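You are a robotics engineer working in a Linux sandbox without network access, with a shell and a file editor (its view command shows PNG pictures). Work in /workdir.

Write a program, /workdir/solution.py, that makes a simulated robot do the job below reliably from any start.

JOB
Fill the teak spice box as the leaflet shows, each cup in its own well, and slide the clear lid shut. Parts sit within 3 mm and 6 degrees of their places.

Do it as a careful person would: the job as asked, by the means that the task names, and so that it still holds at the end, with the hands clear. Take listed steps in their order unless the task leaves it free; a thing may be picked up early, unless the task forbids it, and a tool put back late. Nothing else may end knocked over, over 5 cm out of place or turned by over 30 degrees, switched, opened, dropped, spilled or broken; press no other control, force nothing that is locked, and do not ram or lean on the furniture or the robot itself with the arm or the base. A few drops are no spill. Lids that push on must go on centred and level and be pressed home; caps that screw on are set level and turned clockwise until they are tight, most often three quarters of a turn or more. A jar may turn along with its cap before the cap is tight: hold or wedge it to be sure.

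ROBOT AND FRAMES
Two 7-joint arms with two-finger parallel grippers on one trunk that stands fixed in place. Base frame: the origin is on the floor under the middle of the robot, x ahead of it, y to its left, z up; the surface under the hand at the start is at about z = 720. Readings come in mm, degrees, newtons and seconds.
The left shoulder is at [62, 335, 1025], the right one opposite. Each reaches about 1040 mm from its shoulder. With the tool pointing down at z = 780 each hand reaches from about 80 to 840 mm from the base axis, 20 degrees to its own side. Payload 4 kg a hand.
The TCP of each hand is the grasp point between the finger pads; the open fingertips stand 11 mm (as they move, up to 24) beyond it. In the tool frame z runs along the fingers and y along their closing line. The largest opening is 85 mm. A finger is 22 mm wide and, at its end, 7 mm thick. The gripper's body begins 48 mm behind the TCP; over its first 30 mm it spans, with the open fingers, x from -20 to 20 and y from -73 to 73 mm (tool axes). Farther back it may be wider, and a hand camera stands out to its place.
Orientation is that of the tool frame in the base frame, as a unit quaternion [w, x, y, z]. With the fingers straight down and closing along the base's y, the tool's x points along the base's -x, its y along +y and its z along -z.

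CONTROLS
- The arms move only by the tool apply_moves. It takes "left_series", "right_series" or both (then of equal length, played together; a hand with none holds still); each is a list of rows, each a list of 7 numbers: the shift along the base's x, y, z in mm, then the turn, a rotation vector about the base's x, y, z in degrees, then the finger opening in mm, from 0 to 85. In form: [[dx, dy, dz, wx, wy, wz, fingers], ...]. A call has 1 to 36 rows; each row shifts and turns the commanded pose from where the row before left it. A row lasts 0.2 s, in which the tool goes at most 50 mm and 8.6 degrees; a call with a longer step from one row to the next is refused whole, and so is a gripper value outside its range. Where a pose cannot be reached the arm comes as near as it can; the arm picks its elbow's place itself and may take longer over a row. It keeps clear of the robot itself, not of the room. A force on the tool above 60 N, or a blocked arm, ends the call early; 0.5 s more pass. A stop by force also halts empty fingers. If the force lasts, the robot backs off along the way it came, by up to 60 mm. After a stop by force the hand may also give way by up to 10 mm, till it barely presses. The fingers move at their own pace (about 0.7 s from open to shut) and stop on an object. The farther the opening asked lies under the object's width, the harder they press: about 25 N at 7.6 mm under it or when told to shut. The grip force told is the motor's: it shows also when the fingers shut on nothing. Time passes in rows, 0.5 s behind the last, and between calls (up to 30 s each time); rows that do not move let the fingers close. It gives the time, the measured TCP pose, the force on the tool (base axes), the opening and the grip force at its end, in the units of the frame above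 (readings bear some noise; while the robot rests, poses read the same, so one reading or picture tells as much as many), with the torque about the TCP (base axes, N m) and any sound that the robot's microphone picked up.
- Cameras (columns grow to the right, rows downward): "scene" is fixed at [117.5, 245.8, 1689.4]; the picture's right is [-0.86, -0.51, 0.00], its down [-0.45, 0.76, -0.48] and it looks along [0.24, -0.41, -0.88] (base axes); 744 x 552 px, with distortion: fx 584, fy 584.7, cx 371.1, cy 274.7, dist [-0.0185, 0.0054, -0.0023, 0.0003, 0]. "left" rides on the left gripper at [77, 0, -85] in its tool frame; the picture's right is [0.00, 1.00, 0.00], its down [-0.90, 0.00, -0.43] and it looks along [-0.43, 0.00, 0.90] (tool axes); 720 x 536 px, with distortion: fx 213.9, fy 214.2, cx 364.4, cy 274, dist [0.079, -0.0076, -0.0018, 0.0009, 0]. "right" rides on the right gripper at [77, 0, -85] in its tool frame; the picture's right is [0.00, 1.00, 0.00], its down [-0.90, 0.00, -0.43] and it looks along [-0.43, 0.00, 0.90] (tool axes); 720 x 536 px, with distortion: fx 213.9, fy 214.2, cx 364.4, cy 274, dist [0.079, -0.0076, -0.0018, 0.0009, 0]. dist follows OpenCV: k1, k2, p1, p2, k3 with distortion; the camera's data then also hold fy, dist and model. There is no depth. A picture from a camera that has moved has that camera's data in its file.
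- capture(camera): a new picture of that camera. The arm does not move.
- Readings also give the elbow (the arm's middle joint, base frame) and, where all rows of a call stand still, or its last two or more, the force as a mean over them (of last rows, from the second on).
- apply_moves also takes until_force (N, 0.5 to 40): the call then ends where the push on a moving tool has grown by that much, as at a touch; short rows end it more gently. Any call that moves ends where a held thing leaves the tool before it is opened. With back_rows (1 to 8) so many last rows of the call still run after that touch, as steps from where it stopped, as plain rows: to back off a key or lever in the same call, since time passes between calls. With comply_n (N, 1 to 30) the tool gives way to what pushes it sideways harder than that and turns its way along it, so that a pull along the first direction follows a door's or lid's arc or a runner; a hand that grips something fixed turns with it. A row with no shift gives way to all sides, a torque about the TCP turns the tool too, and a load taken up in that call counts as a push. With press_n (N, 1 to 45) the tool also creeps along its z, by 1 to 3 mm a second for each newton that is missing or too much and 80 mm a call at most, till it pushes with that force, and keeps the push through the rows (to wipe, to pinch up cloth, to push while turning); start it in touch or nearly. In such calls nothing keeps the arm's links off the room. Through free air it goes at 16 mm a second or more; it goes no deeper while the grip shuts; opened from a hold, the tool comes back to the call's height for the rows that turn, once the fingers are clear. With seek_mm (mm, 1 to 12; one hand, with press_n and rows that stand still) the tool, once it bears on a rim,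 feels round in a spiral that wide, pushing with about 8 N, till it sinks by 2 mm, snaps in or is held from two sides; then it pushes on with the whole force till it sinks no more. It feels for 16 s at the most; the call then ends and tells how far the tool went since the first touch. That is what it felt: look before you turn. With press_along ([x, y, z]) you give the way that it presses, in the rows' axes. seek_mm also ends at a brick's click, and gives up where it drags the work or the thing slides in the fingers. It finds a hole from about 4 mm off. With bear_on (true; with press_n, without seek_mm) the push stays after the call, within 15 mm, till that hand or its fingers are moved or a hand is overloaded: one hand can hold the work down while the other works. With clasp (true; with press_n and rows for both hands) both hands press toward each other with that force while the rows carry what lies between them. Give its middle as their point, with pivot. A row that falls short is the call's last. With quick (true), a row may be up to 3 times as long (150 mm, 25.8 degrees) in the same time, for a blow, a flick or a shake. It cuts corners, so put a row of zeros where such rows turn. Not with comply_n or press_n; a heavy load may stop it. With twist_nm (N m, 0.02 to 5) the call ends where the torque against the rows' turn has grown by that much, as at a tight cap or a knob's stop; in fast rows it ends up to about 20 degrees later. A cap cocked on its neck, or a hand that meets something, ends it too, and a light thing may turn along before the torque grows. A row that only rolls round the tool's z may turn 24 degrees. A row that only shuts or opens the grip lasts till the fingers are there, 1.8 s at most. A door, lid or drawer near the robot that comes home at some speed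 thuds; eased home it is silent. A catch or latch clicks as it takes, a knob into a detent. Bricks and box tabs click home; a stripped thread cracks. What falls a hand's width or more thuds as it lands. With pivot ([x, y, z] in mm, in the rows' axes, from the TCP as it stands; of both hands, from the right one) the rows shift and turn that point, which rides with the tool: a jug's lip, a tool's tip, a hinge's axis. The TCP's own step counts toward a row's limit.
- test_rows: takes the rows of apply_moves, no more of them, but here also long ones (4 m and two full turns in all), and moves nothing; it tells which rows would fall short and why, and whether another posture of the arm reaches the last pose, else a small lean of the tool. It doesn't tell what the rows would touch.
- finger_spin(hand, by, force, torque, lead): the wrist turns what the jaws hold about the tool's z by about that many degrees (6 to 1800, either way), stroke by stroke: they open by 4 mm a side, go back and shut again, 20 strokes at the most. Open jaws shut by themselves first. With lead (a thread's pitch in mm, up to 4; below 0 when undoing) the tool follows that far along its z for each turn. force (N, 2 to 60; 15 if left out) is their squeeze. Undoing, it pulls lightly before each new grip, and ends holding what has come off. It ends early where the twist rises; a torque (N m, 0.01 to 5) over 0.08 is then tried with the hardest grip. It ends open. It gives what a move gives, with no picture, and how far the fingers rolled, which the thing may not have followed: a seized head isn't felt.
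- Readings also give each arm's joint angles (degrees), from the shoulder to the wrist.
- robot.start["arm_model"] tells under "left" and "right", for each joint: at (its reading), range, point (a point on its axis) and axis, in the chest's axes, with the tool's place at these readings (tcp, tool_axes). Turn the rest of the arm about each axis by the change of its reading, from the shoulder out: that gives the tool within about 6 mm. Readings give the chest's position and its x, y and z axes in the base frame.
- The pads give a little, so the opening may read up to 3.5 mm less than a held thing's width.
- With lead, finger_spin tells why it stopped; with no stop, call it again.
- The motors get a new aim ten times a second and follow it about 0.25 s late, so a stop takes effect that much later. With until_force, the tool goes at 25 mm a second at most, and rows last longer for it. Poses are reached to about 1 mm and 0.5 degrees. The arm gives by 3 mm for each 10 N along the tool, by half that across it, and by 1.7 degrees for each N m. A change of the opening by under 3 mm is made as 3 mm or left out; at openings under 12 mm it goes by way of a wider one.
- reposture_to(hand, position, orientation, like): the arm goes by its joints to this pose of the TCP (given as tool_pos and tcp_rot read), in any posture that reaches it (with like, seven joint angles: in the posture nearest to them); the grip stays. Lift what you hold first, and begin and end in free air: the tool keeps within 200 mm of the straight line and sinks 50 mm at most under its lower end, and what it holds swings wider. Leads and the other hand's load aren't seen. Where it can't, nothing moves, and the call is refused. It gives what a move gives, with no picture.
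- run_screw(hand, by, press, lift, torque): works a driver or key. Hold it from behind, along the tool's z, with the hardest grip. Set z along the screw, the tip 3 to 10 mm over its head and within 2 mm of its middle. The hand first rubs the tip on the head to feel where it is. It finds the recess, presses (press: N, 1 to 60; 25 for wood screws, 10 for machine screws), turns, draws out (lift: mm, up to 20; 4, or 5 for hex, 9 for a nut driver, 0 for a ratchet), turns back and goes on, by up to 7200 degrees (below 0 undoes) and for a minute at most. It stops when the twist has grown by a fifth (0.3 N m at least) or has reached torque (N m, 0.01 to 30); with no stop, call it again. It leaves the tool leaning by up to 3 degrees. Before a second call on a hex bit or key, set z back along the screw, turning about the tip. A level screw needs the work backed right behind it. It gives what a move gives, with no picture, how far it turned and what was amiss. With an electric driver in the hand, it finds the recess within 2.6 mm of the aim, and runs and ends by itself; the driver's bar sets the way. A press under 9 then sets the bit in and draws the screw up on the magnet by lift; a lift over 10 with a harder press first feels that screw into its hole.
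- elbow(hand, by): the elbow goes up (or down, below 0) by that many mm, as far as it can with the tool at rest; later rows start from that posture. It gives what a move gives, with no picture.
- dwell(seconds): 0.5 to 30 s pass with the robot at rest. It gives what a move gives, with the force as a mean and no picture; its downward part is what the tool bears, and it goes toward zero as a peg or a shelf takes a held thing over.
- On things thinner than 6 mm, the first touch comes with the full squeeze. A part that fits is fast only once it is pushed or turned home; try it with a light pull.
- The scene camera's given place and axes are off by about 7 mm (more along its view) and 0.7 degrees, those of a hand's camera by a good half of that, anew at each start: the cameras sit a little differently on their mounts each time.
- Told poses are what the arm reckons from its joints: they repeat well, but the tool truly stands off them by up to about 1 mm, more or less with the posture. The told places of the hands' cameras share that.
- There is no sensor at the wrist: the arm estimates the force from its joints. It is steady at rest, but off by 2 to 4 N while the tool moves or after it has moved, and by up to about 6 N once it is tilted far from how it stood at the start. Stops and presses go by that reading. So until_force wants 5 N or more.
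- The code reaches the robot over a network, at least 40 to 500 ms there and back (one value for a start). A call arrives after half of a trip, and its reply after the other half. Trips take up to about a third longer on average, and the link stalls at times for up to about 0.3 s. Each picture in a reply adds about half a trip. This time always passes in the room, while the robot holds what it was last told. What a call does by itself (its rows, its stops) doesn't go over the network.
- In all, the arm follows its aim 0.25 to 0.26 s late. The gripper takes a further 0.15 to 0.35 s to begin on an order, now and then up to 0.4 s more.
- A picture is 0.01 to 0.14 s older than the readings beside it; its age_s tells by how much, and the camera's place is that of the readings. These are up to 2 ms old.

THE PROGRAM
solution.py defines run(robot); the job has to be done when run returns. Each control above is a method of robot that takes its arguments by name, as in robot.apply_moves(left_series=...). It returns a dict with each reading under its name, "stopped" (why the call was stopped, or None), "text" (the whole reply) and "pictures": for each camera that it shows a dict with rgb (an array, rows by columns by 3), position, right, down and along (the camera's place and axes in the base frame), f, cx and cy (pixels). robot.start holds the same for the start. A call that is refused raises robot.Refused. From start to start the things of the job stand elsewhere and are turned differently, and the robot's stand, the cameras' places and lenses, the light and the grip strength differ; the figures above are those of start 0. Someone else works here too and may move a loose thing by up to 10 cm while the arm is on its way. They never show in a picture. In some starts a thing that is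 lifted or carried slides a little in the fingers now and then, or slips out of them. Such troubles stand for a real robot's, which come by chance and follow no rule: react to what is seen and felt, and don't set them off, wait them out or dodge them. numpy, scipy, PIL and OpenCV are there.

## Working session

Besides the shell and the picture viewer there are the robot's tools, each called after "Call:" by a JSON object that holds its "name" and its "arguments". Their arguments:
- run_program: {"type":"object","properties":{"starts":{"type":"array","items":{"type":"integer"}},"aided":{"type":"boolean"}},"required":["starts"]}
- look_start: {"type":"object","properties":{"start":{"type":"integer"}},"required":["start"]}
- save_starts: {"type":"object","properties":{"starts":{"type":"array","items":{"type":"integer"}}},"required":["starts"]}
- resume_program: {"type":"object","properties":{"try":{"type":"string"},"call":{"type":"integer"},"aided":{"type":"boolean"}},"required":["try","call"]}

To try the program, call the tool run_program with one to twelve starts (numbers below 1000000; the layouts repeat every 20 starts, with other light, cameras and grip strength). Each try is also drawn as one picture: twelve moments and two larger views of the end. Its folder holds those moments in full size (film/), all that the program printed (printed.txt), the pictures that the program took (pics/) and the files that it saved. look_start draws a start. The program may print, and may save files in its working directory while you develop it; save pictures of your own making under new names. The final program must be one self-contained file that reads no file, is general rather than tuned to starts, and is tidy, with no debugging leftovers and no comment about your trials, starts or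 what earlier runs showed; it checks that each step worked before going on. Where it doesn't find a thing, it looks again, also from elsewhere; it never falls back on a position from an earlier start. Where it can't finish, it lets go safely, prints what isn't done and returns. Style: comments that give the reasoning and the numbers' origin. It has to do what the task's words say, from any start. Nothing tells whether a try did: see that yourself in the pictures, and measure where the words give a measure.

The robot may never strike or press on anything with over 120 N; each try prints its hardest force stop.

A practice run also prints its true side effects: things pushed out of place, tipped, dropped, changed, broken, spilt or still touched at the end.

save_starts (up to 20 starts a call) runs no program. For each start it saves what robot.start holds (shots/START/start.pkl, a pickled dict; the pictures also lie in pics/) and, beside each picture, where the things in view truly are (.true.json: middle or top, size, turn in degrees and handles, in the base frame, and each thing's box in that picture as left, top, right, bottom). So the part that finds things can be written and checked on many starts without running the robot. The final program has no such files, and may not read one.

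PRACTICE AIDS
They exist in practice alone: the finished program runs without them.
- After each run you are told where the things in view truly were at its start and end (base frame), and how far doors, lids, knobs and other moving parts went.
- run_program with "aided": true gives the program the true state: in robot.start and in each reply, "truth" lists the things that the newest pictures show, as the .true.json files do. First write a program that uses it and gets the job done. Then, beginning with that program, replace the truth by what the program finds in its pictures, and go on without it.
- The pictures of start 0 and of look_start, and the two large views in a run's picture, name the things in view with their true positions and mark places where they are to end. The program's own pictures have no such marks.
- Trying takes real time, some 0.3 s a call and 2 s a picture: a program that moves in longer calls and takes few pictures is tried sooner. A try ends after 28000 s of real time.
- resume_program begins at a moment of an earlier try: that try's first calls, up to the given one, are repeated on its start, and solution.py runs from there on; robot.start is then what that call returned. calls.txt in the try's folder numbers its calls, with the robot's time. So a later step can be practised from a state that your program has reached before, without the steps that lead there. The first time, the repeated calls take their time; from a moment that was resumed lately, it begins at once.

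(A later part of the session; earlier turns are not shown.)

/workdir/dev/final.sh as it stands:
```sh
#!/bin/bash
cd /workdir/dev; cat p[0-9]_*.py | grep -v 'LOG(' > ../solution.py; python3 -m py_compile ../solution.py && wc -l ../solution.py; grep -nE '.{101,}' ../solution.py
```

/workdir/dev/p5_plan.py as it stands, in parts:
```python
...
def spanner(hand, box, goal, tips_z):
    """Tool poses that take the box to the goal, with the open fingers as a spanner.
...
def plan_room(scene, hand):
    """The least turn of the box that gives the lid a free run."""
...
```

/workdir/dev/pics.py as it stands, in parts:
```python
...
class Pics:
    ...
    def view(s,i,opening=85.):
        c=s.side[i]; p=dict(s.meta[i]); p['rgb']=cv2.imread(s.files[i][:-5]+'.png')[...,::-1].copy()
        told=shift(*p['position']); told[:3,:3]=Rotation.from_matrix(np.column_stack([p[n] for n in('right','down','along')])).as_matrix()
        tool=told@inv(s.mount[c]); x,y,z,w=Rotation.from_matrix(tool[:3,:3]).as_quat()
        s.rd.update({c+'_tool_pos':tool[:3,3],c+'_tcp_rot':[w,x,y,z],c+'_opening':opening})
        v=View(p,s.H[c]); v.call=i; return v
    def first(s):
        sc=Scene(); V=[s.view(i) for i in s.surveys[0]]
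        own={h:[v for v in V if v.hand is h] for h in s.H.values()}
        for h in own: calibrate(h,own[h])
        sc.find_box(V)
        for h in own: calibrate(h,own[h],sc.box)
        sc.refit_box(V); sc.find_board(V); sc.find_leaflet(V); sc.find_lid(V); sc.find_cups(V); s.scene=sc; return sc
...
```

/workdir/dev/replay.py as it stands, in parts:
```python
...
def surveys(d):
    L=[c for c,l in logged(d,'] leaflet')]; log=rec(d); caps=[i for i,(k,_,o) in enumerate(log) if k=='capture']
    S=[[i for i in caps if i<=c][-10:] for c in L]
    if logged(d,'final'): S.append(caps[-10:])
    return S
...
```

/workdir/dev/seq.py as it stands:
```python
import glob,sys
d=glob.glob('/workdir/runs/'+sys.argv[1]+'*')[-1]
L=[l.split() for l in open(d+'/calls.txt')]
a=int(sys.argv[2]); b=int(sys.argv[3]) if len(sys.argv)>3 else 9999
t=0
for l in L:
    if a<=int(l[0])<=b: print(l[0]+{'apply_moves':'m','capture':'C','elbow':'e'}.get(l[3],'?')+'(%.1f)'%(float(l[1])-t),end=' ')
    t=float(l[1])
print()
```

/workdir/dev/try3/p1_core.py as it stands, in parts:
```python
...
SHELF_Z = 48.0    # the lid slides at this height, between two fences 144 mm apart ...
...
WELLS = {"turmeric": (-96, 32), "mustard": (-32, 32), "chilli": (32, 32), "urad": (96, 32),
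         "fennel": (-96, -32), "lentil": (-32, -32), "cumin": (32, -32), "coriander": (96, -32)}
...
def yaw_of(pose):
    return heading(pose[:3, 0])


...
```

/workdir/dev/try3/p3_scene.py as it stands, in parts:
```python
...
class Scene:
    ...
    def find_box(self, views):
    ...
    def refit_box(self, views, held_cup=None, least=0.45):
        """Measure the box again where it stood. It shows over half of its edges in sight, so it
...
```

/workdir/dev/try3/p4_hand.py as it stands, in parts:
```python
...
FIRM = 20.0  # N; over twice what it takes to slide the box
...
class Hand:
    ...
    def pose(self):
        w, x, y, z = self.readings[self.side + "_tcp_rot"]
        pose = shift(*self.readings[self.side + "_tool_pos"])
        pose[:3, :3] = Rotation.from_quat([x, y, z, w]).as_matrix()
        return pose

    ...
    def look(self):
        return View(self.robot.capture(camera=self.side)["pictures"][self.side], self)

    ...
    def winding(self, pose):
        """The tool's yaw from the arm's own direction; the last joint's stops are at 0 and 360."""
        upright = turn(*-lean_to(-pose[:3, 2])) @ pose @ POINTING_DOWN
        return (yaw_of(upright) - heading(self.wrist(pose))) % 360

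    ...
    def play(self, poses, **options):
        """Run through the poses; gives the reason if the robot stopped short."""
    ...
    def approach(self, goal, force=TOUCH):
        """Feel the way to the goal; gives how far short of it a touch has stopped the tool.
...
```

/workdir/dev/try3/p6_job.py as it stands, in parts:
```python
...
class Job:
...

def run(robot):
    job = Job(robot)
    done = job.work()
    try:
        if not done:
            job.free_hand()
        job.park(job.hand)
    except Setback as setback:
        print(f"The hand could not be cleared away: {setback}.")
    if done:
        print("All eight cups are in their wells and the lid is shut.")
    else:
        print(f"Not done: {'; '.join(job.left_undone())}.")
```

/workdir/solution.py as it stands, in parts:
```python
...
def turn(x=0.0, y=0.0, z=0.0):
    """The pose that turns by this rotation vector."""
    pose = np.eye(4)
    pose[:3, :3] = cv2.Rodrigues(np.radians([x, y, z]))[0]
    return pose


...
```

```bash
cd /workdir/dev && cat mk.sh; sed -n 1,30p off.py; cat > t69.py <<'E'
from pics import *
P=Pics('045_start251'); sc=P.first()
sc.filled=list(WELLS); sc.cups={}
sc.refit_box([P.view(208),P.view(210)])
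h=P.H['right']; goal=plan_room(sc,h)
print(sc.box[:3,3],yaw_of(sc.box),goal[:3,3],yaw_of(goal))
tools=spanner(h,sc.box,goal,SHELF_Z)[1]
for t in tools: print(t[:3,3].round(1),round(h.winding(t),1))
v=P.view(213); print('at',v.tool[:3,3],h.winding(v.tool))
open('x_turn.py','w').write('TOOLS=np.array(%r)\n'%np.array(tools).tolist()+'''
def run(robot):
    job=Job(robot); h=job.right
    print(h.pose[:3,3],h.joints,h.force,h.readings['right_elbow'],job.left.pose[:3,3],h.readings['left_elbow'])
    print(h.approach(TOOLS[0]),h.force,h.joints)
    print(h.play(list(TOOLS[1:-1]),until_force=FIRM))
    print(h.readings['text'])
    print(h.winding(h.pose))
    h.look(); robot.capture(camera='scene')
''')
V=[P.view(i) for i in P.surveys[-1]]; sc.find_box(V); sc.refit_box(V); print('after',sc.box[:3,3],yaw_of(sc.box))
goal=plan_room(sc,h); print(goal[:3,3],yaw_of(goal))
for t in spanner(h,sc.box,goal,SHELF_Z)[1][::4]: print(t[:3,3].round(1),round(h.winding(t),1))
E
python3 t69.py 2>&1 | tail -45
```

```text
#!/bin/bash
cd /workdir/dev; cat p[0-9]_*.py rec.py "$@" > ../solution.py; python3 -m py_compile ../solution.py && wc -l ../solution.py
import pickle,glob,json,os,sys,time
import numpy as np, cv2
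np.set_printoptions(suppress=True,precision=2,linewidth=170)
src=''.join(open(f).read() for f in sorted(glob.glob('/workdir/dev/p[0-9]_*.py')))
open('/workdir/tmp/all.py','w').write(src)
exec(compile(src,'/workdir/tmp/all.py','exec'))
def unpack(o):
    o=dict(o)
    if o.get('pictures'): o['pictures']={c:{**p,'rgb':cv2.imdecode(p['rgb'],1)} for c,p in o['pictures'].items()}
    return o
def rec(d):
    log=[]
    for i in range(len(glob.glob(d+'/rec*.pkl'))): log+=pickle.load(open(f'{d}/rec{i}.pkl','rb'))
    return log
def short(tr): return {t['name'].split()[0] if 'cup' in t['name'] else t['name'].split()[-1]:t for t in tr}
def truth0(n):
    T={}
    for c in('scene','left','right'): T.update(short(json.load(open(f'/workdir/shots/{n%20}/pics/000_{c}.true.json'))['things']))
    T.setdefault('leaflet',dict(centre=[799,-156,853],yaw=-82)); return T
class Fake: pass
def views(d):
    log=rec(d); r=Fake(); r.start=unpack(log[0][2]); rd=dict(r.start); H={s:Hand(r,s,rd) for s in('left','right')}
    V=[View(r.start['pictures'][s],H[s]) for s in H]
    for v in V: v.truth=short(r.start.get('truth',[])); v.call=0
    for i,(n,k,o) in enumerate(log[1:],1):
        if n=='capture':
            v=View(unpack(o)['pictures'][k['camera']],H[k['camera']]); v.truth=short(o.get('truth',[])); v.call=i; V.append(v)
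        else: rd.update(o)
    return V,H
def shot(n):
[0] cup 0.64 [408.5 121.8 746.1] 1.00
[0] cup 0.63 [389.9  47.5 747.2] 1.72
[0] cup 0.61 [557.7 210.3 742.1] 13.27
[0] cup 0.51 [332.1 149.8 746.3] 1.32
[0] cup 0.50 [312.1  41.2 764.9] 13.26
[0] cup 0.48 [267.4 226.6 738.2] 2.13
[0] cup 0.47 [402.6 209.7 745.7] 4.34
[0] colours 9 {'ura': 0.6, 'chi': 0.2, 'len': 0.3, 'mus': 0.1, 'fen': 0.1, 'tur': 0.3, 'cum': 0.2, 'cor': 0.1}
[0] box support (0.72 0.72) [0.2 0.4 0. ] -0.08
[ 470.52 -141.74  728.62] 21.777518326559594 [ 470.52 -141.74  728.62] 81.77751832655959
[ 508.4 -204.2  787.5] 68.5
[ 508.4 -204.2  787.5] 71.5
[ 508.4 -204.2  787.5] 74.5
[ 508.4 -204.2  787.5] 76.5
[ 511.4 -202.2  787.5] 79.3
[ 514.4 -200.1  787.5] 82.0
[ 517.3 -197.8  787.5] 84.7
[ 520.  -195.4  787.5] 87.4
[ 522.6 -192.9  787.5] 90.0
[ 525.1 -190.2  787.5] 92.7
[ 527.4 -187.4  787.5] 95.3
[ 529.6 -184.5  787.5] 97.9
[ 531.7 -181.5  787.5] 100.5
[ 533.6 -178.4  787.5] 103.1
[ 535.4 -175.3  787.5] 105.7
[ 536.9 -172.   787.5] 108.2
[ 538.4 -168.6  787.5] 110.8
[ 539.6 -165.2  787.5] 113.3
[ 540.7 -161.7  787.5] 115.9
[ 541.6 -158.2  787.5] 118.4
[ 542.4 -154.7  787.5] 120.9
[ 542.9 -151.1  787.5] 123.4
[ 543.3 -147.4  787.5] 125.9
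[ 543.5 -143.8  787.5] 128.4
[ 543.5 -140.2  787.5] 130.9
[ 543.5 -140.2  787.5] 124.9
at [ 508.25 -204.09  817.91] 68.9099587966437
[0] box support (0.74 0.75) [-0.1 -0.   0.2] 0.00
after [ 471.3  -141.42  728.83] 43.374819585318
[ 471.3  -141.42  728.83] 83.37481958531801
[ 529.5 -185.5  787.7] 88.8
[ 531.6 -182.6  787.7] 99.4
[ 538.6 -169.8  787.7] 109.7
[ 542.8 -155.9  787.7] 119.8
[ 544.3 -141.4  787.7] 129.8
```

```bash
cd /workdir/dev && (cat p[0-9]_*.py; echo; echo "def LOG(*a): print(*a)"; cat x_turn.py) > ../solution.py && python3 -m py_compile ../solution.py && echo ok
```

```text
ok
```

Call:
{"name": "resume_program", "arguments": {"try": "045_start251", "call": 199, "aided": true}}

```text
start 251: the program ran to its end; ended at 443 s after 6 calls; force stops 0; side effects: spice box is still touched; picture: runs/047_start251/film.png
truly, at the start (base frame, mm): teak spice box middle [470.0, -142.0, 759.0], turned 22.0 degrees; turmeric cup middle [298.0, 33.0, 738.0], turned 97.0 degrees; mustard cup middle [557.0, 211.0, 742.0], turned 67.0 degrees; chilli cup middle [408.0, 121.0, 747.0], turned -51.0 degrees; urad cup middle [588.0, 73.0, 738.0], turned -22.0 degrees; fennel cup middle [332.0, 150.0, 747.0], turned -52.0 degrees; lentil cup middle [390.0, 48.0, 747.0], turned -78.0 degrees; cumin cup middle [267.0, 227.0, 738.0], turned -149.0 degrees; coriander cup middle [401.0, 211.0, 747.0], turned 4.0 degrees; clear sliding lid middle [465.0, -438.0, 749.0], turned 34.0 degrees; spice box board middle [462.0, -170.0, 728.0], turned -84.0 degrees; spice box leaflet middle [813.0, -117.0, 853.0], turned -66.0 degrees
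truly, at the end (base frame, mm): teak spice box middle [472.0, -141.0, 759.0], turned 81.0 degrees; turmeric cup middle [425.0, -231.0, 755.0], turned 161.0 degrees; mustard cup middle [434.0, -167.0, 755.0], turned 73.0 degrees; chilli cup middle [445.0, -104.0, 755.0], turned -14.0 degrees; urad cup middle [456.0, -41.0, 755.0], turned 44.0 degrees; fennel cup middle [487.0, -241.0, 755.0], turned 4.0 degrees; lentil cup middle [497.0, -179.0, 755.0], turned -33.0 degrees; cumin cup middle [509.0, -114.0, 755.0], turned -2.0 degrees; coriander cup middle [520.0, -51.0, 755.0], turned 29.0 degrees; clear sliding lid middle [465.0, -438.0, 749.0], turned 34.0 degrees; spice box board middle [462.0, -170.0, 728.0], turned -84.0 degrees; spice box leaflet middle [813.0, -117.0, 853.0], turned -66.0 degrees
[ 419.4 -579.6  999.2] [-18.1  20.6  23.6  91.4  -8.5  70.  -78.6] [ 0.8  1.3 -0.3] [200.9, -381.9, 1418.2] [ 499.8  219.4 1000.5] [218.1, 214.9, 1397.9]
0.0 [0.8 0.4 0.1] [  21.2   40.6    8.8  102.3   -9.2   37.6 -102.5]
None
time_s: 441.5
left_tool_pos: [499.8, 219.5, 1000.6]
left_tcp_rot: [-0.071, 0.604, 0.792, 0.055]
left_ft_force: [-2.4, 0.5, -1.0]
left_moment: [-0.04, -0.28, -0.12]
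left_opening: 85.3
left_grasp_force: 0.0
left_joint angles: [37.8, 27.2, 28.4, 83.0, -3.5, 77.4, -116.0]
left_elbow: [218.0, 216.0, 1398.1]
right_tool_pos: [544.8, -142.0, 786.9]
right_tcp_rot: [0.001, 0.965, -0.263, 0.002]
right_ft_force: [0.9, -2.4, 2.2]
right_moment: [-0.3, -0.03, -1.38]
right_opening: 85.7
right_grasp_force: 0.3
right_joint angles: [16.2, 45.8, -8.3, 90.0, 8.9, 44.7, -58.9]
right_elbow: [350.9, -250.9, 1318.9]
right joints allow a turn about the tool's z of: [170.0, -270.0]
chest position: [-0.1, 0.1, 1024.7]
chest axes: [[1.0, 0.0, 0.0], [0.0, 1.0, 0.0], [0.0, 0.0, 1.0]]
127.71708722280175
```

```bash
cd /workdir/dev && python3 seq.py 045_start251 160 200
```

```text
160m(1.9) 161m(5.5) 162C(0.4) 163m(3.7) 164m(2.8) 165C(0.5) 166m(1.6) 167m(2.1) 168m(1.2) 169C(0.4) 170m(1.7) 171m(3.4) 172m(3.4) 173m(1.3) 174C(0.3) 175m(3.5) 176C(0.4) 177m(6.2) 178m(1.2) 179C(0.5) 180m(2.9) 181m(3.5) 182m(1.0) 183m(1.1) 184m(2.1) 185m(1.3) 186m(1.5) 187m(3.2) 188e(1.7) 189m(2.7) 190m(1.3) 191C(0.4) 192m(3.7) 193C(0.4) 194e(1.7) 195m(4.1) 196C(0.4) 197m(4.2) 198m(1.3) 199C(0.4) 200m(1.8) 
```

Call:
{"name": "resume_program", "arguments": {"try": "045_start251", "call": 179, "aided": true}}

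```text
start 251: the program ran to its end; ended at 385 s after 4 calls; force stops 0; side effects: none; picture: runs/048_start251/film.png
truly, at the start (base frame, mm): teak spice box middle [470.0, -142.0, 759.0], turned 22.0 degrees; turmeric cup middle [298.0, 33.0, 738.0], turned 97.0 degrees; mustard cup middle [557.0, 211.0, 742.0], turned 67.0 degrees; chilli cup middle [408.0, 121.0, 747.0], turned -51.0 degrees; urad cup middle [588.0, 73.0, 738.0], turned -22.0 degrees; fennel cup middle [332.0, 150.0, 747.0], turned -52.0 degrees; lentil cup middle [390.0, 48.0, 747.0], turned -78.0 degrees; cumin cup middle [267.0, 227.0, 738.0], turned -149.0 degrees; coriander cup middle [401.0, 211.0, 747.0], turned 4.0 degrees; clear sliding lid middle [465.0, -438.0, 749.0], turned 34.0 degrees; spice box board middle [462.0, -170.0, 728.0], turned -84.0 degrees; spice box leaflet middle [813.0, -117.0, 853.0], turned -66.0 degrees
truly, at the end (base frame, mm): teak spice box middle [470.0, -142.0, 759.0], turned 64.0 degrees; turmeric cup middle [398.0, -215.0, 755.0], turned 137.0 degrees; mustard cup middle [426.0, -158.0, 755.0], turned 60.0 degrees; chilli cup middle [454.0, -99.0, 755.0], turned -28.0 degrees; urad cup middle [483.0, -41.0, 755.0], turned 33.0 degrees; fennel cup middle [456.0, -243.0, 755.0], turned -19.0 degrees; lentil cup middle [484.0, -186.0, 755.0], turned -50.0 degrees; cumin cup middle [512.0, -126.0, 755.0], turned -18.0 degrees; coriander cup middle [541.0, -69.0, 755.0], turned 14.0 degrees; clear sliding lid middle [465.0, -438.0, 749.0], turned 34.0 degrees; spice box board middle [462.0, -170.0, 728.0], turned -84.0 degrees; spice box leaflet middle [813.0, -117.0, 853.0], turned -66.0 degrees
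[ 508.1 -204.1  817.8] [ 29.7  38.1  21.6 101.4 -19.2  44.  -93.4] [-0.2  1.6  1.1] [289.9, -205.9, 1354.2] [519.6 280.  999. ] [223.1, 307.9, 1411.9]
0.0 [0.4 2.1 0.8] [ 28.9  41.2  20.2 102.6 -21.   39.7 -92.4]
stopped in row 20 (right hand): the force on the tool changed by as much as was asked; the commanded pose now lies on the row's line, as far along as the tool got
time_s: 383.6
left_tool_pos: [519.6, 280.0, 999.1]
left_tcp_rot: [0.005, 0.994, 0.112, 0.001]
left_ft_force: [0.0, -0.7, 0.0]
left_moment: [0.08, 0.07, -0.02]
left_opening: 49.6
left_grasp_force: 0.1
left_joint angles: [9.4, 23.0, 5.5, 86.3, -2.9, 70.7, -16.1]
left_elbow: [223.1, 307.9, 1411.9]
right_tool_pos: [539.1, -162.3, 788.7]
right_tcp_rot: [0.004, 0.905, -0.425, 0.001]
right_ft_force: [-0.7, 1.9, -0.6]
right_moment: [-0.44, 0.13, -0.07]
right_opening: 85.3
right_grasp_force: 0.0
right_joint angles: [25.1, 44.2, 9.4, 92.8, -8.9, 44.0, -62.3]
right_elbow: [329.1, -210.0, 1325.9]
right joints allow a turn about the tool's z of: [150.0, -290.0]
chest position: [-0.1, 0.1, 1024.7]
chest axes: [[1.0, 0.0, 0.0], [0.0, 1.0, 0.0], [0.0, 0.0, 1.0]]
stopped in row 20 (right hand): the force on the tool changed by as much as was asked; the commanded pose now lies on the row's line, as far along as the tool got
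109.66807551780663
```

```bash
cd /workdir/dev && python3 - <<'E'
s=open('x_turn.py').read().split('\ndef run')[0]
s+='''
def run(robot):
    job=Job(robot); h=job.right
    def show(*a): print(*a,round(h.winding(h.pose),1),h.force,h.readings['right_moment'])
    show(h.approach(TOOLS[0]))
    rest=list(TOOLS[1:-1])
    for f in (8,12,16,30):
        r=h.play(rest,until_force=f)
        show(f,r and r[:18])
        if not r: break
        rest=[t for t in rest if h.winding(t)>h.winding(h.pose)+1]
    back=[t@turn(z=0) for t in TOOLS[1:-1]]
'''
open('x_turn.py','w').write(s)
E
(cat p[0-9]_*.py; echo; echo "def LOG(*a): print(*a)"; cat x_turn.py) > ../solution.py && python3 -m py_compile ../solution.py && echo ok
```

```text
ok
```

Call:
{"name": "resume_program", "arguments": {"try": "045_start251", "call": 179, "aided": true}}

```text
start 251: the program ran to its end; ended at 388 s after 4 calls; force stops 0; side effects: spice box is still touched; picture: runs/049_start251/film.png
truly, at the start (base frame, mm): teak spice box middle [470.0, -142.0, 759.0], turned 22.0 degrees; turmeric cup middle [298.0, 33.0, 738.0], turned 97.0 degrees; mustard cup middle [557.0, 211.0, 742.0], turned 67.0 degrees; chilli cup middle [408.0, 121.0, 747.0], turned -51.0 degrees; urad cup middle [588.0, 73.0, 738.0], turned -22.0 degrees; fennel cup middle [332.0, 150.0, 747.0], turned -52.0 degrees; lentil cup middle [390.0, 48.0, 747.0], turned -78.0 degrees; cumin cup middle [267.0, 227.0, 738.0], turned -149.0 degrees; coriander cup middle [401.0, 211.0, 747.0], turned 4.0 degrees; clear sliding lid middle [465.0, -438.0, 749.0], turned 34.0 degrees; spice box board middle [462.0, -170.0, 728.0], turned -84.0 degrees; spice box leaflet middle [813.0, -117.0, 853.0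], turned -66.0 degrees
truly, at the end (base frame, mm): teak spice box middle [471.0, -140.0, 759.0], turned 81.0 degrees; turmeric cup middle [423.0, -231.0, 755.0], turned 156.0 degrees; mustard cup middle [433.0, -167.0, 755.0], turned 78.0 degrees; chilli cup middle [444.0, -103.0, 755.0], turned -8.0 degrees; urad cup middle [454.0, -41.0, 755.0], turned 52.0 degrees; fennel cup middle [487.0, -241.0, 755.0], turned -2.0 degrees; lentil cup middle [496.0, -178.0, 755.0], turned -31.0 degrees; cumin cup middle [508.0, -113.0, 755.0], turned -2.0 degrees; coriander cup middle [518.0, -50.0, 755.0], turned 39.0 degrees; clear sliding lid middle [465.0, -438.0, 749.0], turned 34.0 degrees; spice box board middle [462.0, -170.0, 728.0], turned -84.0 degrees; spice box leaflet middle [813.0, -117.0, 853.0], turned -66.0 degrees
0.0 68.2 [0.4 2.  0.7] [-0.3, 0.34, -0.16]
8 stopped in row 6 ( 75.7 [0.3 1.3 0.2] [-0.33, 0.23, -0.07]
12 stopped in row 14  104.4 [-1.4  1.9 -1. ] [-0.45, -0.06, -0.06]
16 None 128.2 [ 0.7 -0.5  1.4] [-0.41, 0.09, -1.7]
```

```bash
cd /workdir/dev && ./final.sh && md5sum ../solution.py ../tmp/solution_045.py ../runs/045_start247/solution.py
```

```text
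1878 ../solution.py
```

Call:
{"name": "run_program", "arguments": {"starts": [254,255,256,257,258,259,260]}}

```text
start 254: the program ran to its end; ended at 421 s after 208 calls; force stops 0; side effects: none; picture: runs/050_start254/film.png
truly, at the start (base frame, mm): teak spice box middle [420.0, -148.0, 759.0], turned -87.0 degrees; turmeric cup middle [256.0, -139.0, 738.0], turned -33.0 degrees; mustard cup middle [497.0, 222.0, 747.0], turned 171.0 degrees; chilli cup middle [283.0, 104.0, 743.0], turned -78.0 degrees; urad cup middle [539.0, 55.0, 743.0], turned -122.0 degrees; fennel cup middle [362.0, 123.0, 747.0], turned 39.0 degrees; lentil cup middle [264.0, -6.0, 738.0], turned 18.0 degrees; cumin cup middle [431.0, 131.0, 747.0], turned -99.0 degrees; coriander cup middle [402.0, 199.0, 747.0], turned -87.0 degrees; clear sliding lid middle [504.0, -451.0, 748.0], turned -41.0 degrees; spice box board middle [422.0, -183.0, 728.0], turned -87.0 degrees; spice box leaflet middle [786.0, -135.0, 853.0], turned -88.0 degrees
truly, at the end (base frame, mm): teak spice box middle [420.0, -148.0, 759.0], turned -87.0 degrees; turmeric cup middle [448.0, -50.0, 755.0], turned 1.0 degrees; mustard cup middle [451.0, -114.0, 755.0], turned 144.0 degrees; chilli cup middle [455.0, -177.0, 755.0], turned -118.0 degrees; urad cup middle [457.0, -242.0, 755.0], turned -179.0 degrees; fennel cup middle [384.0, -54.0, 755.0], turned -33.0 degrees; lentil cup middle [387.0, -117.0, 755.0], turned -9.0 degrees; cumin cup middle [389.0, -181.0, 755.0], turned -125.0 degrees; coriander cup middle [393.0, -245.0, 755.0], turned -114.0 degrees; clear sliding lid middle [420.0, -152.0, 789.0], turned -87.0 degrees; small teal t-shirt middle [483.0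, -941.0, 755.0], its own corners (two of the hem, then the upper outer ends) [[408.0, -941.0, 722.0], [473.0, -934.0, 721.0], [541.0, -1027.0, 721.0], [421.0, -859.0, 721.0]], the middle of its top edge [574.0, -956.0, 722.0], 21% lying open
All eight cups are in their wells and the lid is shut.

start 255: the program ran to its end; ended at 494 s after 252 calls; force stops 0; side effects: none; picture: runs/050_start255/film.png
truly, at the start (base frame, mm): teak spice box middle [432.0, -143.0, 759.0], turned 139.0 degrees; turmeric cup middle [262.0, 70.0, 738.0], turned -43.0 degrees; mustard cup middle [514.0, 196.0, 747.0], turned -6.0 degrees; chilli cup middle [401.0, 238.0, 745.0], turned 77.0 degrees; urad cup middle [509.0, 60.0, 747.0], turned -85.0 degrees; fennel cup middle [259.0, 176.0, 738.0], turned 85.0 degrees; lentil cup middle [437.0, 55.0, 747.0], turned -85.0 degrees; cumin cup middle [503.0, 135.0, 747.0], turned -85.0 degrees; coriander cup middle [368.0, 141.0, 747.0], turned -175.0 degrees; clear sliding lid middle [498.0, -447.0, 745.0], turned 0.0 degrees; spice box board middle [455.0, -177.0, 728.0], turned -85.0 degrees; spice box leaflet middle [786.0, -128.0, 853.0], turned -92.0 degrees
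truly, at the end (base frame, mm): teak spice box middle [432.0, -144.0, 759.0], turned 139.0 degrees; turmeric cup middle [484.0, -230.0, 755.0], turned -98.0 degrees; mustard cup middle [435.0, -189.0, 755.0], turned -53.0 degrees; chilli cup middle [387.0, -147.0, 755.0], turned 14.0 degrees; urad cup middle [339.0, -105.0, 755.0], turned -127.0 degrees; fennel cup middle [526.0, -182.0, 755.0], turned 45.0 degrees; lentil cup middle [477.0, -141.0, 755.0], turned -97.0 degrees; cumin cup middle [429.0, -98.0, 755.0], turned -111.0 degrees; coriander cup middle [382.0, -57.0, 755.0], turned 159.0 degrees; clear sliding lid middle [429.0, -140.0, 789.0], turned 139.0 degrees
Setback: the cup is not where it was. Looking again.
All eight cups are in their wells and the lid is shut.

start 256: the program ran to its end; ended at 376 s after 204 calls; force stops 0; side effects: none; picture: runs/050_start256/film.png
truly, at the start (base frame, mm): teak spice box middle [459.0, -136.0, 759.0], turned -84.0 degrees; turmeric cup middle [342.0, -175.0, 744.0], turned 101.0 degrees; mustard cup middle [286.0, 102.0, 738.0], turned -70.0 degrees; chilli cup middle [511.0, 255.0, 745.0], turned 69.0 degrees; urad cup middle [573.0, 22.0, 742.0], turned -59.0 degrees; fennel cup middle [535.0, 128.0, 747.0], turned 58.0 degrees; lentil cup middle [288.0, 14.0, 738.0], turned -100.0 degrees; cumin cup middle [269.0, 192.0, 738.0], turned -2.0 degrees; coriander cup middle [421.0, 209.0, 747.0], turned -84.0 degrees; clear sliding lid middle [451.0, -447.0, 745.0], turned 176.0 degrees; spice box board middle [463.0, -171.0, 728.0], turned -84.0 degrees
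truly, at the end (base frame, mm): teak spice box middle [459.0, -136.0, 759.0], turned -84.0 degrees; turmeric cup middle [481.0, -38.0, 755.0], turned 121.0 degrees; mustard cup middle [487.0, -101.0, 755.0], turned -49.0 degrees; chilli cup middle [493.0, -164.0, 755.0], turned 33.0 degrees; urad cup middle [501.0, -229.0, 755.0], turned -83.0 degrees; fennel cup middle [416.0, -43.0, 755.0], turned 33.0 degrees; lentil cup middle [423.0, -108.0, 755.0], turned -79.0 degrees; cumin cup middle [430.0, -172.0, 755.0], turned -26.0 degrees; coriander cup middle [437.0, -235.0, 755.0], turned -122.0 degrees; clear sliding lid middle [460.0, -140.0, 789.0], turned 96.0 degrees; small teal t-shirt middle [566.0, -924.0, 755.0], its own corners (two of the hem, then the upper outer ends) [[492.0, -928.0, 722.0], [556.0, -918.0, 721.0], [629.0, -1007.0, 721.0], [500.0, -846.0, 721.0]], the middle of its top edge [658.0, -935.0, 722.0], 21% lying open
All eight cups are in their wells and the lid is shut.

start 257: the program ran to its end; ended at 517 s after 280 calls; force stops 0; side effects: none; picture: runs/050_start257/film.png
truly, at the start (base frame, mm): teak spice box middle [473.0, -134.0, 759.0], turned -172.0 degrees; turmeric cup middle [379.0, 18.0, 747.0], turned -88.0 degrees; mustard cup middle [521.0, 102.0, 747.0], turned -72.0 degrees; chilli cup middle [403.0, 100.0, 747.0], turned -142.0 degrees; urad cup middle [605.0, 125.0, 738.0], turned -33.0 degrees; fennel cup middle [303.0, 54.0, 738.0], turned 142.0 degrees; lentil cup middle [491.0, 12.0, 747.0], turned -9.0 degrees; cumin cup middle [294.0, 147.0, 738.0], turned -165.0 degrees; coriander cup middle [402.0, 183.0, 747.0], turned 6.0 degrees; clear sliding lid middle [446.0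, -448.0, 747.0], turned -144.0 degrees; spice box board middle [461.0, -210.0, 728.0], turned -88.0 degrees; spice box leaflet middle [802.0, -219.0, 853.0], turned -98.0 degrees
truly, at the end (base frame, mm): teak spice box middle [474.0, -134.0, 759.0], turned -171.0 degrees; turmeric cup middle [575.0, -150.0, 755.0], turned -102.0 degrees; mustard cup middle [511.0, -159.0, 755.0], turned -97.0 degrees; chilli cup middle [447.0, -171.0, 755.0], turned -167.0 degrees; urad cup middle [384.0, -181.0, 755.0], turned -62.0 degrees; fennel cup middle [564.0, -86.0, 755.0], turned 151.0 degrees; lentil cup middle [500.0, -96.0, 755.0], turned -11.0 degrees; cumin cup middle [437.0, -106.0, 755.0], turned -169.0 degrees; coriander cup middle [373.0, -117.0, 755.0], turned -10.0 degrees; clear sliding lid middle [470.0, -134.0, 789.0], turned -171.0 degrees
Setback: the cup is not where it was. Looking again.
All eight cups are in their wells and the lid is shut.

start 258: the program ran to its end; ended at 359 s after 206 calls; force stops 0; side effects: none; picture: runs/050_start258/film.png
truly, at the start (base frame, mm): teak spice box middle [470.0, -95.0, 759.0], turned 178.0 degrees; turmeric cup middle [379.0, 65.0, 747.0], turned -116.0 degrees; mustard cup middle [551.0, 296.0, 745.0], turned -171.0 degrees; chilli cup middle [392.0, 258.0, 747.0], turned -155.0 degrees; urad cup middle [604.0, 63.0, 743.0], turned 2.0 degrees; fennel cup middle [327.0, 144.0, 738.0], turned 125.0 degrees; lentil cup middle [475.0, 99.0, 747.0], turned -83.0 degrees; cumin cup middle [532.0, 223.0, 747.0], turned 75.0 degrees; coriander cup middle [456.0, 248.0, 747.0], turned -83.0 degrees; clear sliding lid middle [600.0, -360.0, 747.0], turned -15.0 degrees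; spice box board middle [503.0, -131.0, 728.0], turned -83.0 degrees; spice box leaflet middle [845.0, 31.0, 853.0], turned -78.0 degrees
truly, at the end (base frame, mm): teak spice box middle [471.0, -96.0, 759.0], turned 178.0 degrees; turmeric cup middle [565.0, -132.0, 755.0], turned -133.0 degrees; mustard cup middle [502.0, -130.0, 755.0], turned 127.0 degrees; chilli cup middle [438.0, -127.0, 755.0], turned 160.0 degrees; urad cup middle [374.0, -126.0, 755.0], turned -58.0 degrees; fennel cup middle [567.0, -66.0, 755.0], turned 123.0 degrees; lentil cup middle [504.0, -65.0, 755.0], turned -100.0 degrees; cumin cup middle [439.0, -63.0, 755.0], turned 28.0 degrees; coriander cup middle [375.0, -61.0, 755.0], turned -129.0 degrees; clear sliding lid middle [466.0, -97.0, 789.0], turned -2.0 degrees
All eight cups are in their wells and the lid is shut.

start 259: the program ran to its end; ended at 589 s after 287 calls; force stops 0; side effects: none; picture: runs/050_start259/film.png
truly, at the start (base frame, mm): teak spice box middle [421.0, -153.0, 759.0], turned -97.0 degrees; turmeric cup middle [273.0, -10.0, 738.0], turned -147.0 degrees; mustard cup middle [588.0, 197.0, 743.0], turned -22.0 degrees; chilli cup middle [466.0, 198.0, 747.0], turned -105.0 degrees; urad cup middle [555.0, -175.0, 738.0], turned 71.0 degrees; fennel cup middle [373.0, 243.0, 743.0], turned -3.0 degrees; lentil cup middle [388.0, 41.0, 747.0], turned -132.0 degrees; cumin cup middle [546.0, 103.0, 747.0], turned -26.0 degrees; coriander cup middle [302.0, 137.0, 738.0], turned -96.0 degrees; clear sliding lid middle [386.0, -458.0, 749.0], turned -97.0 degrees; spice box board middle [417.0, -188.0, 728.0], turned -97.0 degrees; spice box leaflet middle [737.0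, -198.0, 853.0], turned -103.0 degrees
truly, at the end (base frame, mm): teak spice box middle [421.0, -153.0, 759.0], turned -97.0 degrees; turmeric cup middle [464.0, -62.0, 755.0], turned -169.0 degrees; mustard cup middle [456.0, -126.0, 755.0], turned -59.0 degrees; chilli cup middle [449.0, -189.0, 755.0], turned -105.0 degrees; urad cup middle [442.0, -253.0, 755.0], turned 80.0 degrees; fennel cup middle [400.0, -54.0, 755.0], turned -68.0 degrees; lentil cup middle [393.0, -118.0, 755.0], turned -94.0 degrees; cumin cup middle [386.0, -181.0, 755.0], turned -47.0 degrees; coriander cup middle [379.0, -245.0, 755.0], turned -116.0 degrees; clear sliding lid middle [420.0, -158.0, 789.0], turned -97.0 degrees; small teal t-shirt middle [351.0, -946.0, 755.0], its own corners (two of the hem, then the upper outer ends) [[278.0, -933.0, 722.0], [343.0, -937.0, 721.0], [394.0, -1041.0, 721.0], [304.0, -855.0, 721.0]], the middle of its top edge [439.0, -976.0, 722.0], 21% lying open
Setback: the left hand did not arrive: stopped in row 12 (left hand): the held thing left the tool; the commanded pose is now the measured one. Looking again.
Setback: the left hand did not arrive: stopped in row 6 (left hand): the held thing left the tool; the commanded pose is now the measured one. Looking again.
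All eight cups are in their wells and the lid is shut.

start 260: the program ran to its end; ended at 797 s after 364 calls; force stops 0; side effects: none; picture: runs/050_start260/film.png
truly, at the start (base frame, mm): teak spice box middle [398.0, -269.0, 759.0], turned -96.0 degrees; turmeric cup middle [265.0, -192.0, 738.0], turned -154.0 degrees; mustard cup middle [364.0, 64.0, 747.0], turned 5.0 degrees; chilli cup middle [425.0, 2.0, 747.0], turned -96.0 degrees; urad cup middle [580.0, -120.0, 738.0], turned 60.0 degrees; fennel cup middle [289.0, 91.0, 738.0], turned -129.0 degrees; lentil cup middle [270.0, -32.0, 738.0], turned -105.0 degrees; cumin cup middle [496.0, -5.0, 747.0], turned -96.0 degrees; coriander cup middle [456.0, 94.0, 747.0], turned -149.0 degrees; clear sliding lid middle [405.0, -573.0, 749.0], turned 27.0 degrees; spice box leaflet middle [729.0, -337.0, 853.0], turned -104.0 degrees; spice box board middle [395.0, -304.0, 728.0], turned -96.0 degrees
truly, at the end (base frame, mm): teak spice box middle [398.0, -269.0, 759.0], turned -96.0 degrees; turmeric cup middle [440.0, -176.0, 755.0], turned -160.0 degrees; mustard cup middle [433.0, -240.0, 755.0], turned 0.0 degrees; chilli cup middle [426.0, -304.0, 755.0], turned -117.0 degrees; urad cup middle [420.0, -366.0, 755.0], turned 68.0 degrees; fennel cup middle [375.0, -170.0, 755.0], turned -150.0 degrees; lentil cup middle [369.0, -234.0, 755.0], turned -146.0 degrees; cumin cup middle [363.0, -297.0, 755.0], turned -113.0 degrees; coriander cup middle [357.0, -362.0, 755.0], turned 84.0 degrees; clear sliding lid middle [398.0, -273.0, 789.0], turned 84.0 degrees; spice box board middle [395.0, -303.0, 728.0], turned -96.0 degrees; spice box leaflet middle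 [729.0, -337.0, 853.0], turned -104.0 degrees
Setback: the right hand did not arrive: stopped in row 4 (right hand): the held thing left the tool; the commanded pose is now the measured one. Looking again.
Setback: the right hand did not arrive: stopped in row 5 (right hand): the held thing left the tool; the commanded pose is now the measured one. Looking again.
Setback: the right hand did not arrive: stopped in row 8 (right hand): the held thing left the tool; the commanded pose is now the measured one. Looking again.
Setback: the right hand did not arrive: stopped in row 4 (right hand): the held thing left the tool; the commanded pose is now the measured one. Looking again.
All eight cups are in their wells and the lid is shut.
```

```bash
cd /workdir/dev && python3 - <<'E'
s=open('t68.py').read()
s=s.replace('''}
for n''','''254:((420,-148,-87),(420,-148,-87),[(448,-50),(451,-114),(455,-177),(457,-242),(384,-54),(387,-117),(389,-181),(393,-245),(420,-152)],-87),
255:((432,-143,139),(432,-144,139),[(484,-230),(435,-189),(387,-147),(339,-105),(526,-182),(477,-141),(429,-98),(382,-57),(429,-140)],139),
256:((459,-136,-84),(459,-136,-84),[(481,-38),(487,-101),(493,-164),(501,-229),(416,-43),(423,-108),(430,-172),(437,-235),(460,-140)],96),
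257:((473,-134,-172),(474,-134,-171),[(575,-150),(511,-159),(447,-171),(384,-181),(564,-86),(500,-96),(437,-106),(373,-117),(470,-134)],-171),
258:((470,-95,178),(471,-96,178),[(565,-132),(502,-130),(438,-127),(374,-126),(567,-66),(504,-65),(439,-63),(375,-61),(466,-97)],-2),
259:((421,-153,-97),(421,-153,-97),[(464,-62),(456,-126),(449,-189),(442,-253),(400,-54),(393,-118),(386,-181),(379,-245),(420,-158)],-97),
260:((398,-269,-96),(398,-269,-96),[(440,-176),(433,-240),(426,-304),(420,-366),(375,-170),(369,-234),(363,-297),(357,-362),(398,-273)],84),
}
for n''')
open('t68.py','w').write(s)
E
python3 t68.py; md5sum ../solution.py ../tmp/solution_045.py ../runs/050_start260/solution.py; python3 - <<'E'
import cv2,numpy as np,glob
ims=[]
for d in sorted(glob.glob('/workdir/runs/050_*')):
    f=sorted(glob.glob(d+'/pics/*_right.png'))[-1]
    im=cv2.imread(f)[20:470,130:590].copy(); cv2.putText(im,d.split('/')[-1],(5,20),0,.6,(0,255,255),2); ims.append(im)
while len(ims)%4: ims.append(np.zeros_like(ims[0]))
cv2.imwrite('/workdir/tmp/v.png',np.vstack([np.hstack(ims[i:i+4]) for i in range(0,len(ims),4)]))
E
```

```text
247 worst cup 1.6 mm, lid 1.7 mm, 0 deg; box moved 0.0 mm, 0 deg
248 worst cup 1.6 mm, lid 1.3 mm, 0 deg; box moved 0.0 mm, 0 deg
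249 worst cup 1.3 mm, lid 0.8 mm, 0 deg; box moved 1.0 mm, 0 deg
250 worst cup 0.9 mm, lid 0.5 mm, 0 deg; box moved 1.0 mm, 0 deg
251 worst cup 1.1 mm, lid 0.3 mm, 0 deg; box moved 2.2 mm, 1 deg
252 worst cup 2.3 mm, lid 1.6 mm, 0 deg; box moved 2.2 mm, 2 deg
253 worst cup 2.0 mm, lid 0.6 mm, 0 deg; box moved 1.4 mm, 1 deg
254 worst cup 1.9 mm, lid 0.5 mm, 0 deg; box moved 0.0 mm, 0 deg
255 worst cup 1.5 mm, lid 1.1 mm, 0 deg; box moved 1.0 mm, 0 deg
256 worst cup 1.4 mm, lid 0.7 mm, 0 deg; box moved 0.0 mm, 0 deg
257 worst cup 1.6 mm, lid 0.8 mm, 0 deg; box moved 1.0 mm, 1 deg
258 worst cup 1.7 mm, lid 1.3 mm, 0 deg; box moved 1.4 mm, 0 deg
259 worst cup 1.6 mm, lid 0.7 mm, 0 deg; box moved 0.0 mm, 0 deg
260 worst cup 1.8 mm, lid 0.7 mm, 0 deg; box moved 0.0 mm, 0 deg
2a763577de557a69001b90106e847795  ../solution.py
2a763577de557a69001b90106e847795  ../tmp/solution_045.py
2a763577de557a69001b90106e847795  ../runs/050_start260/solution.py
```

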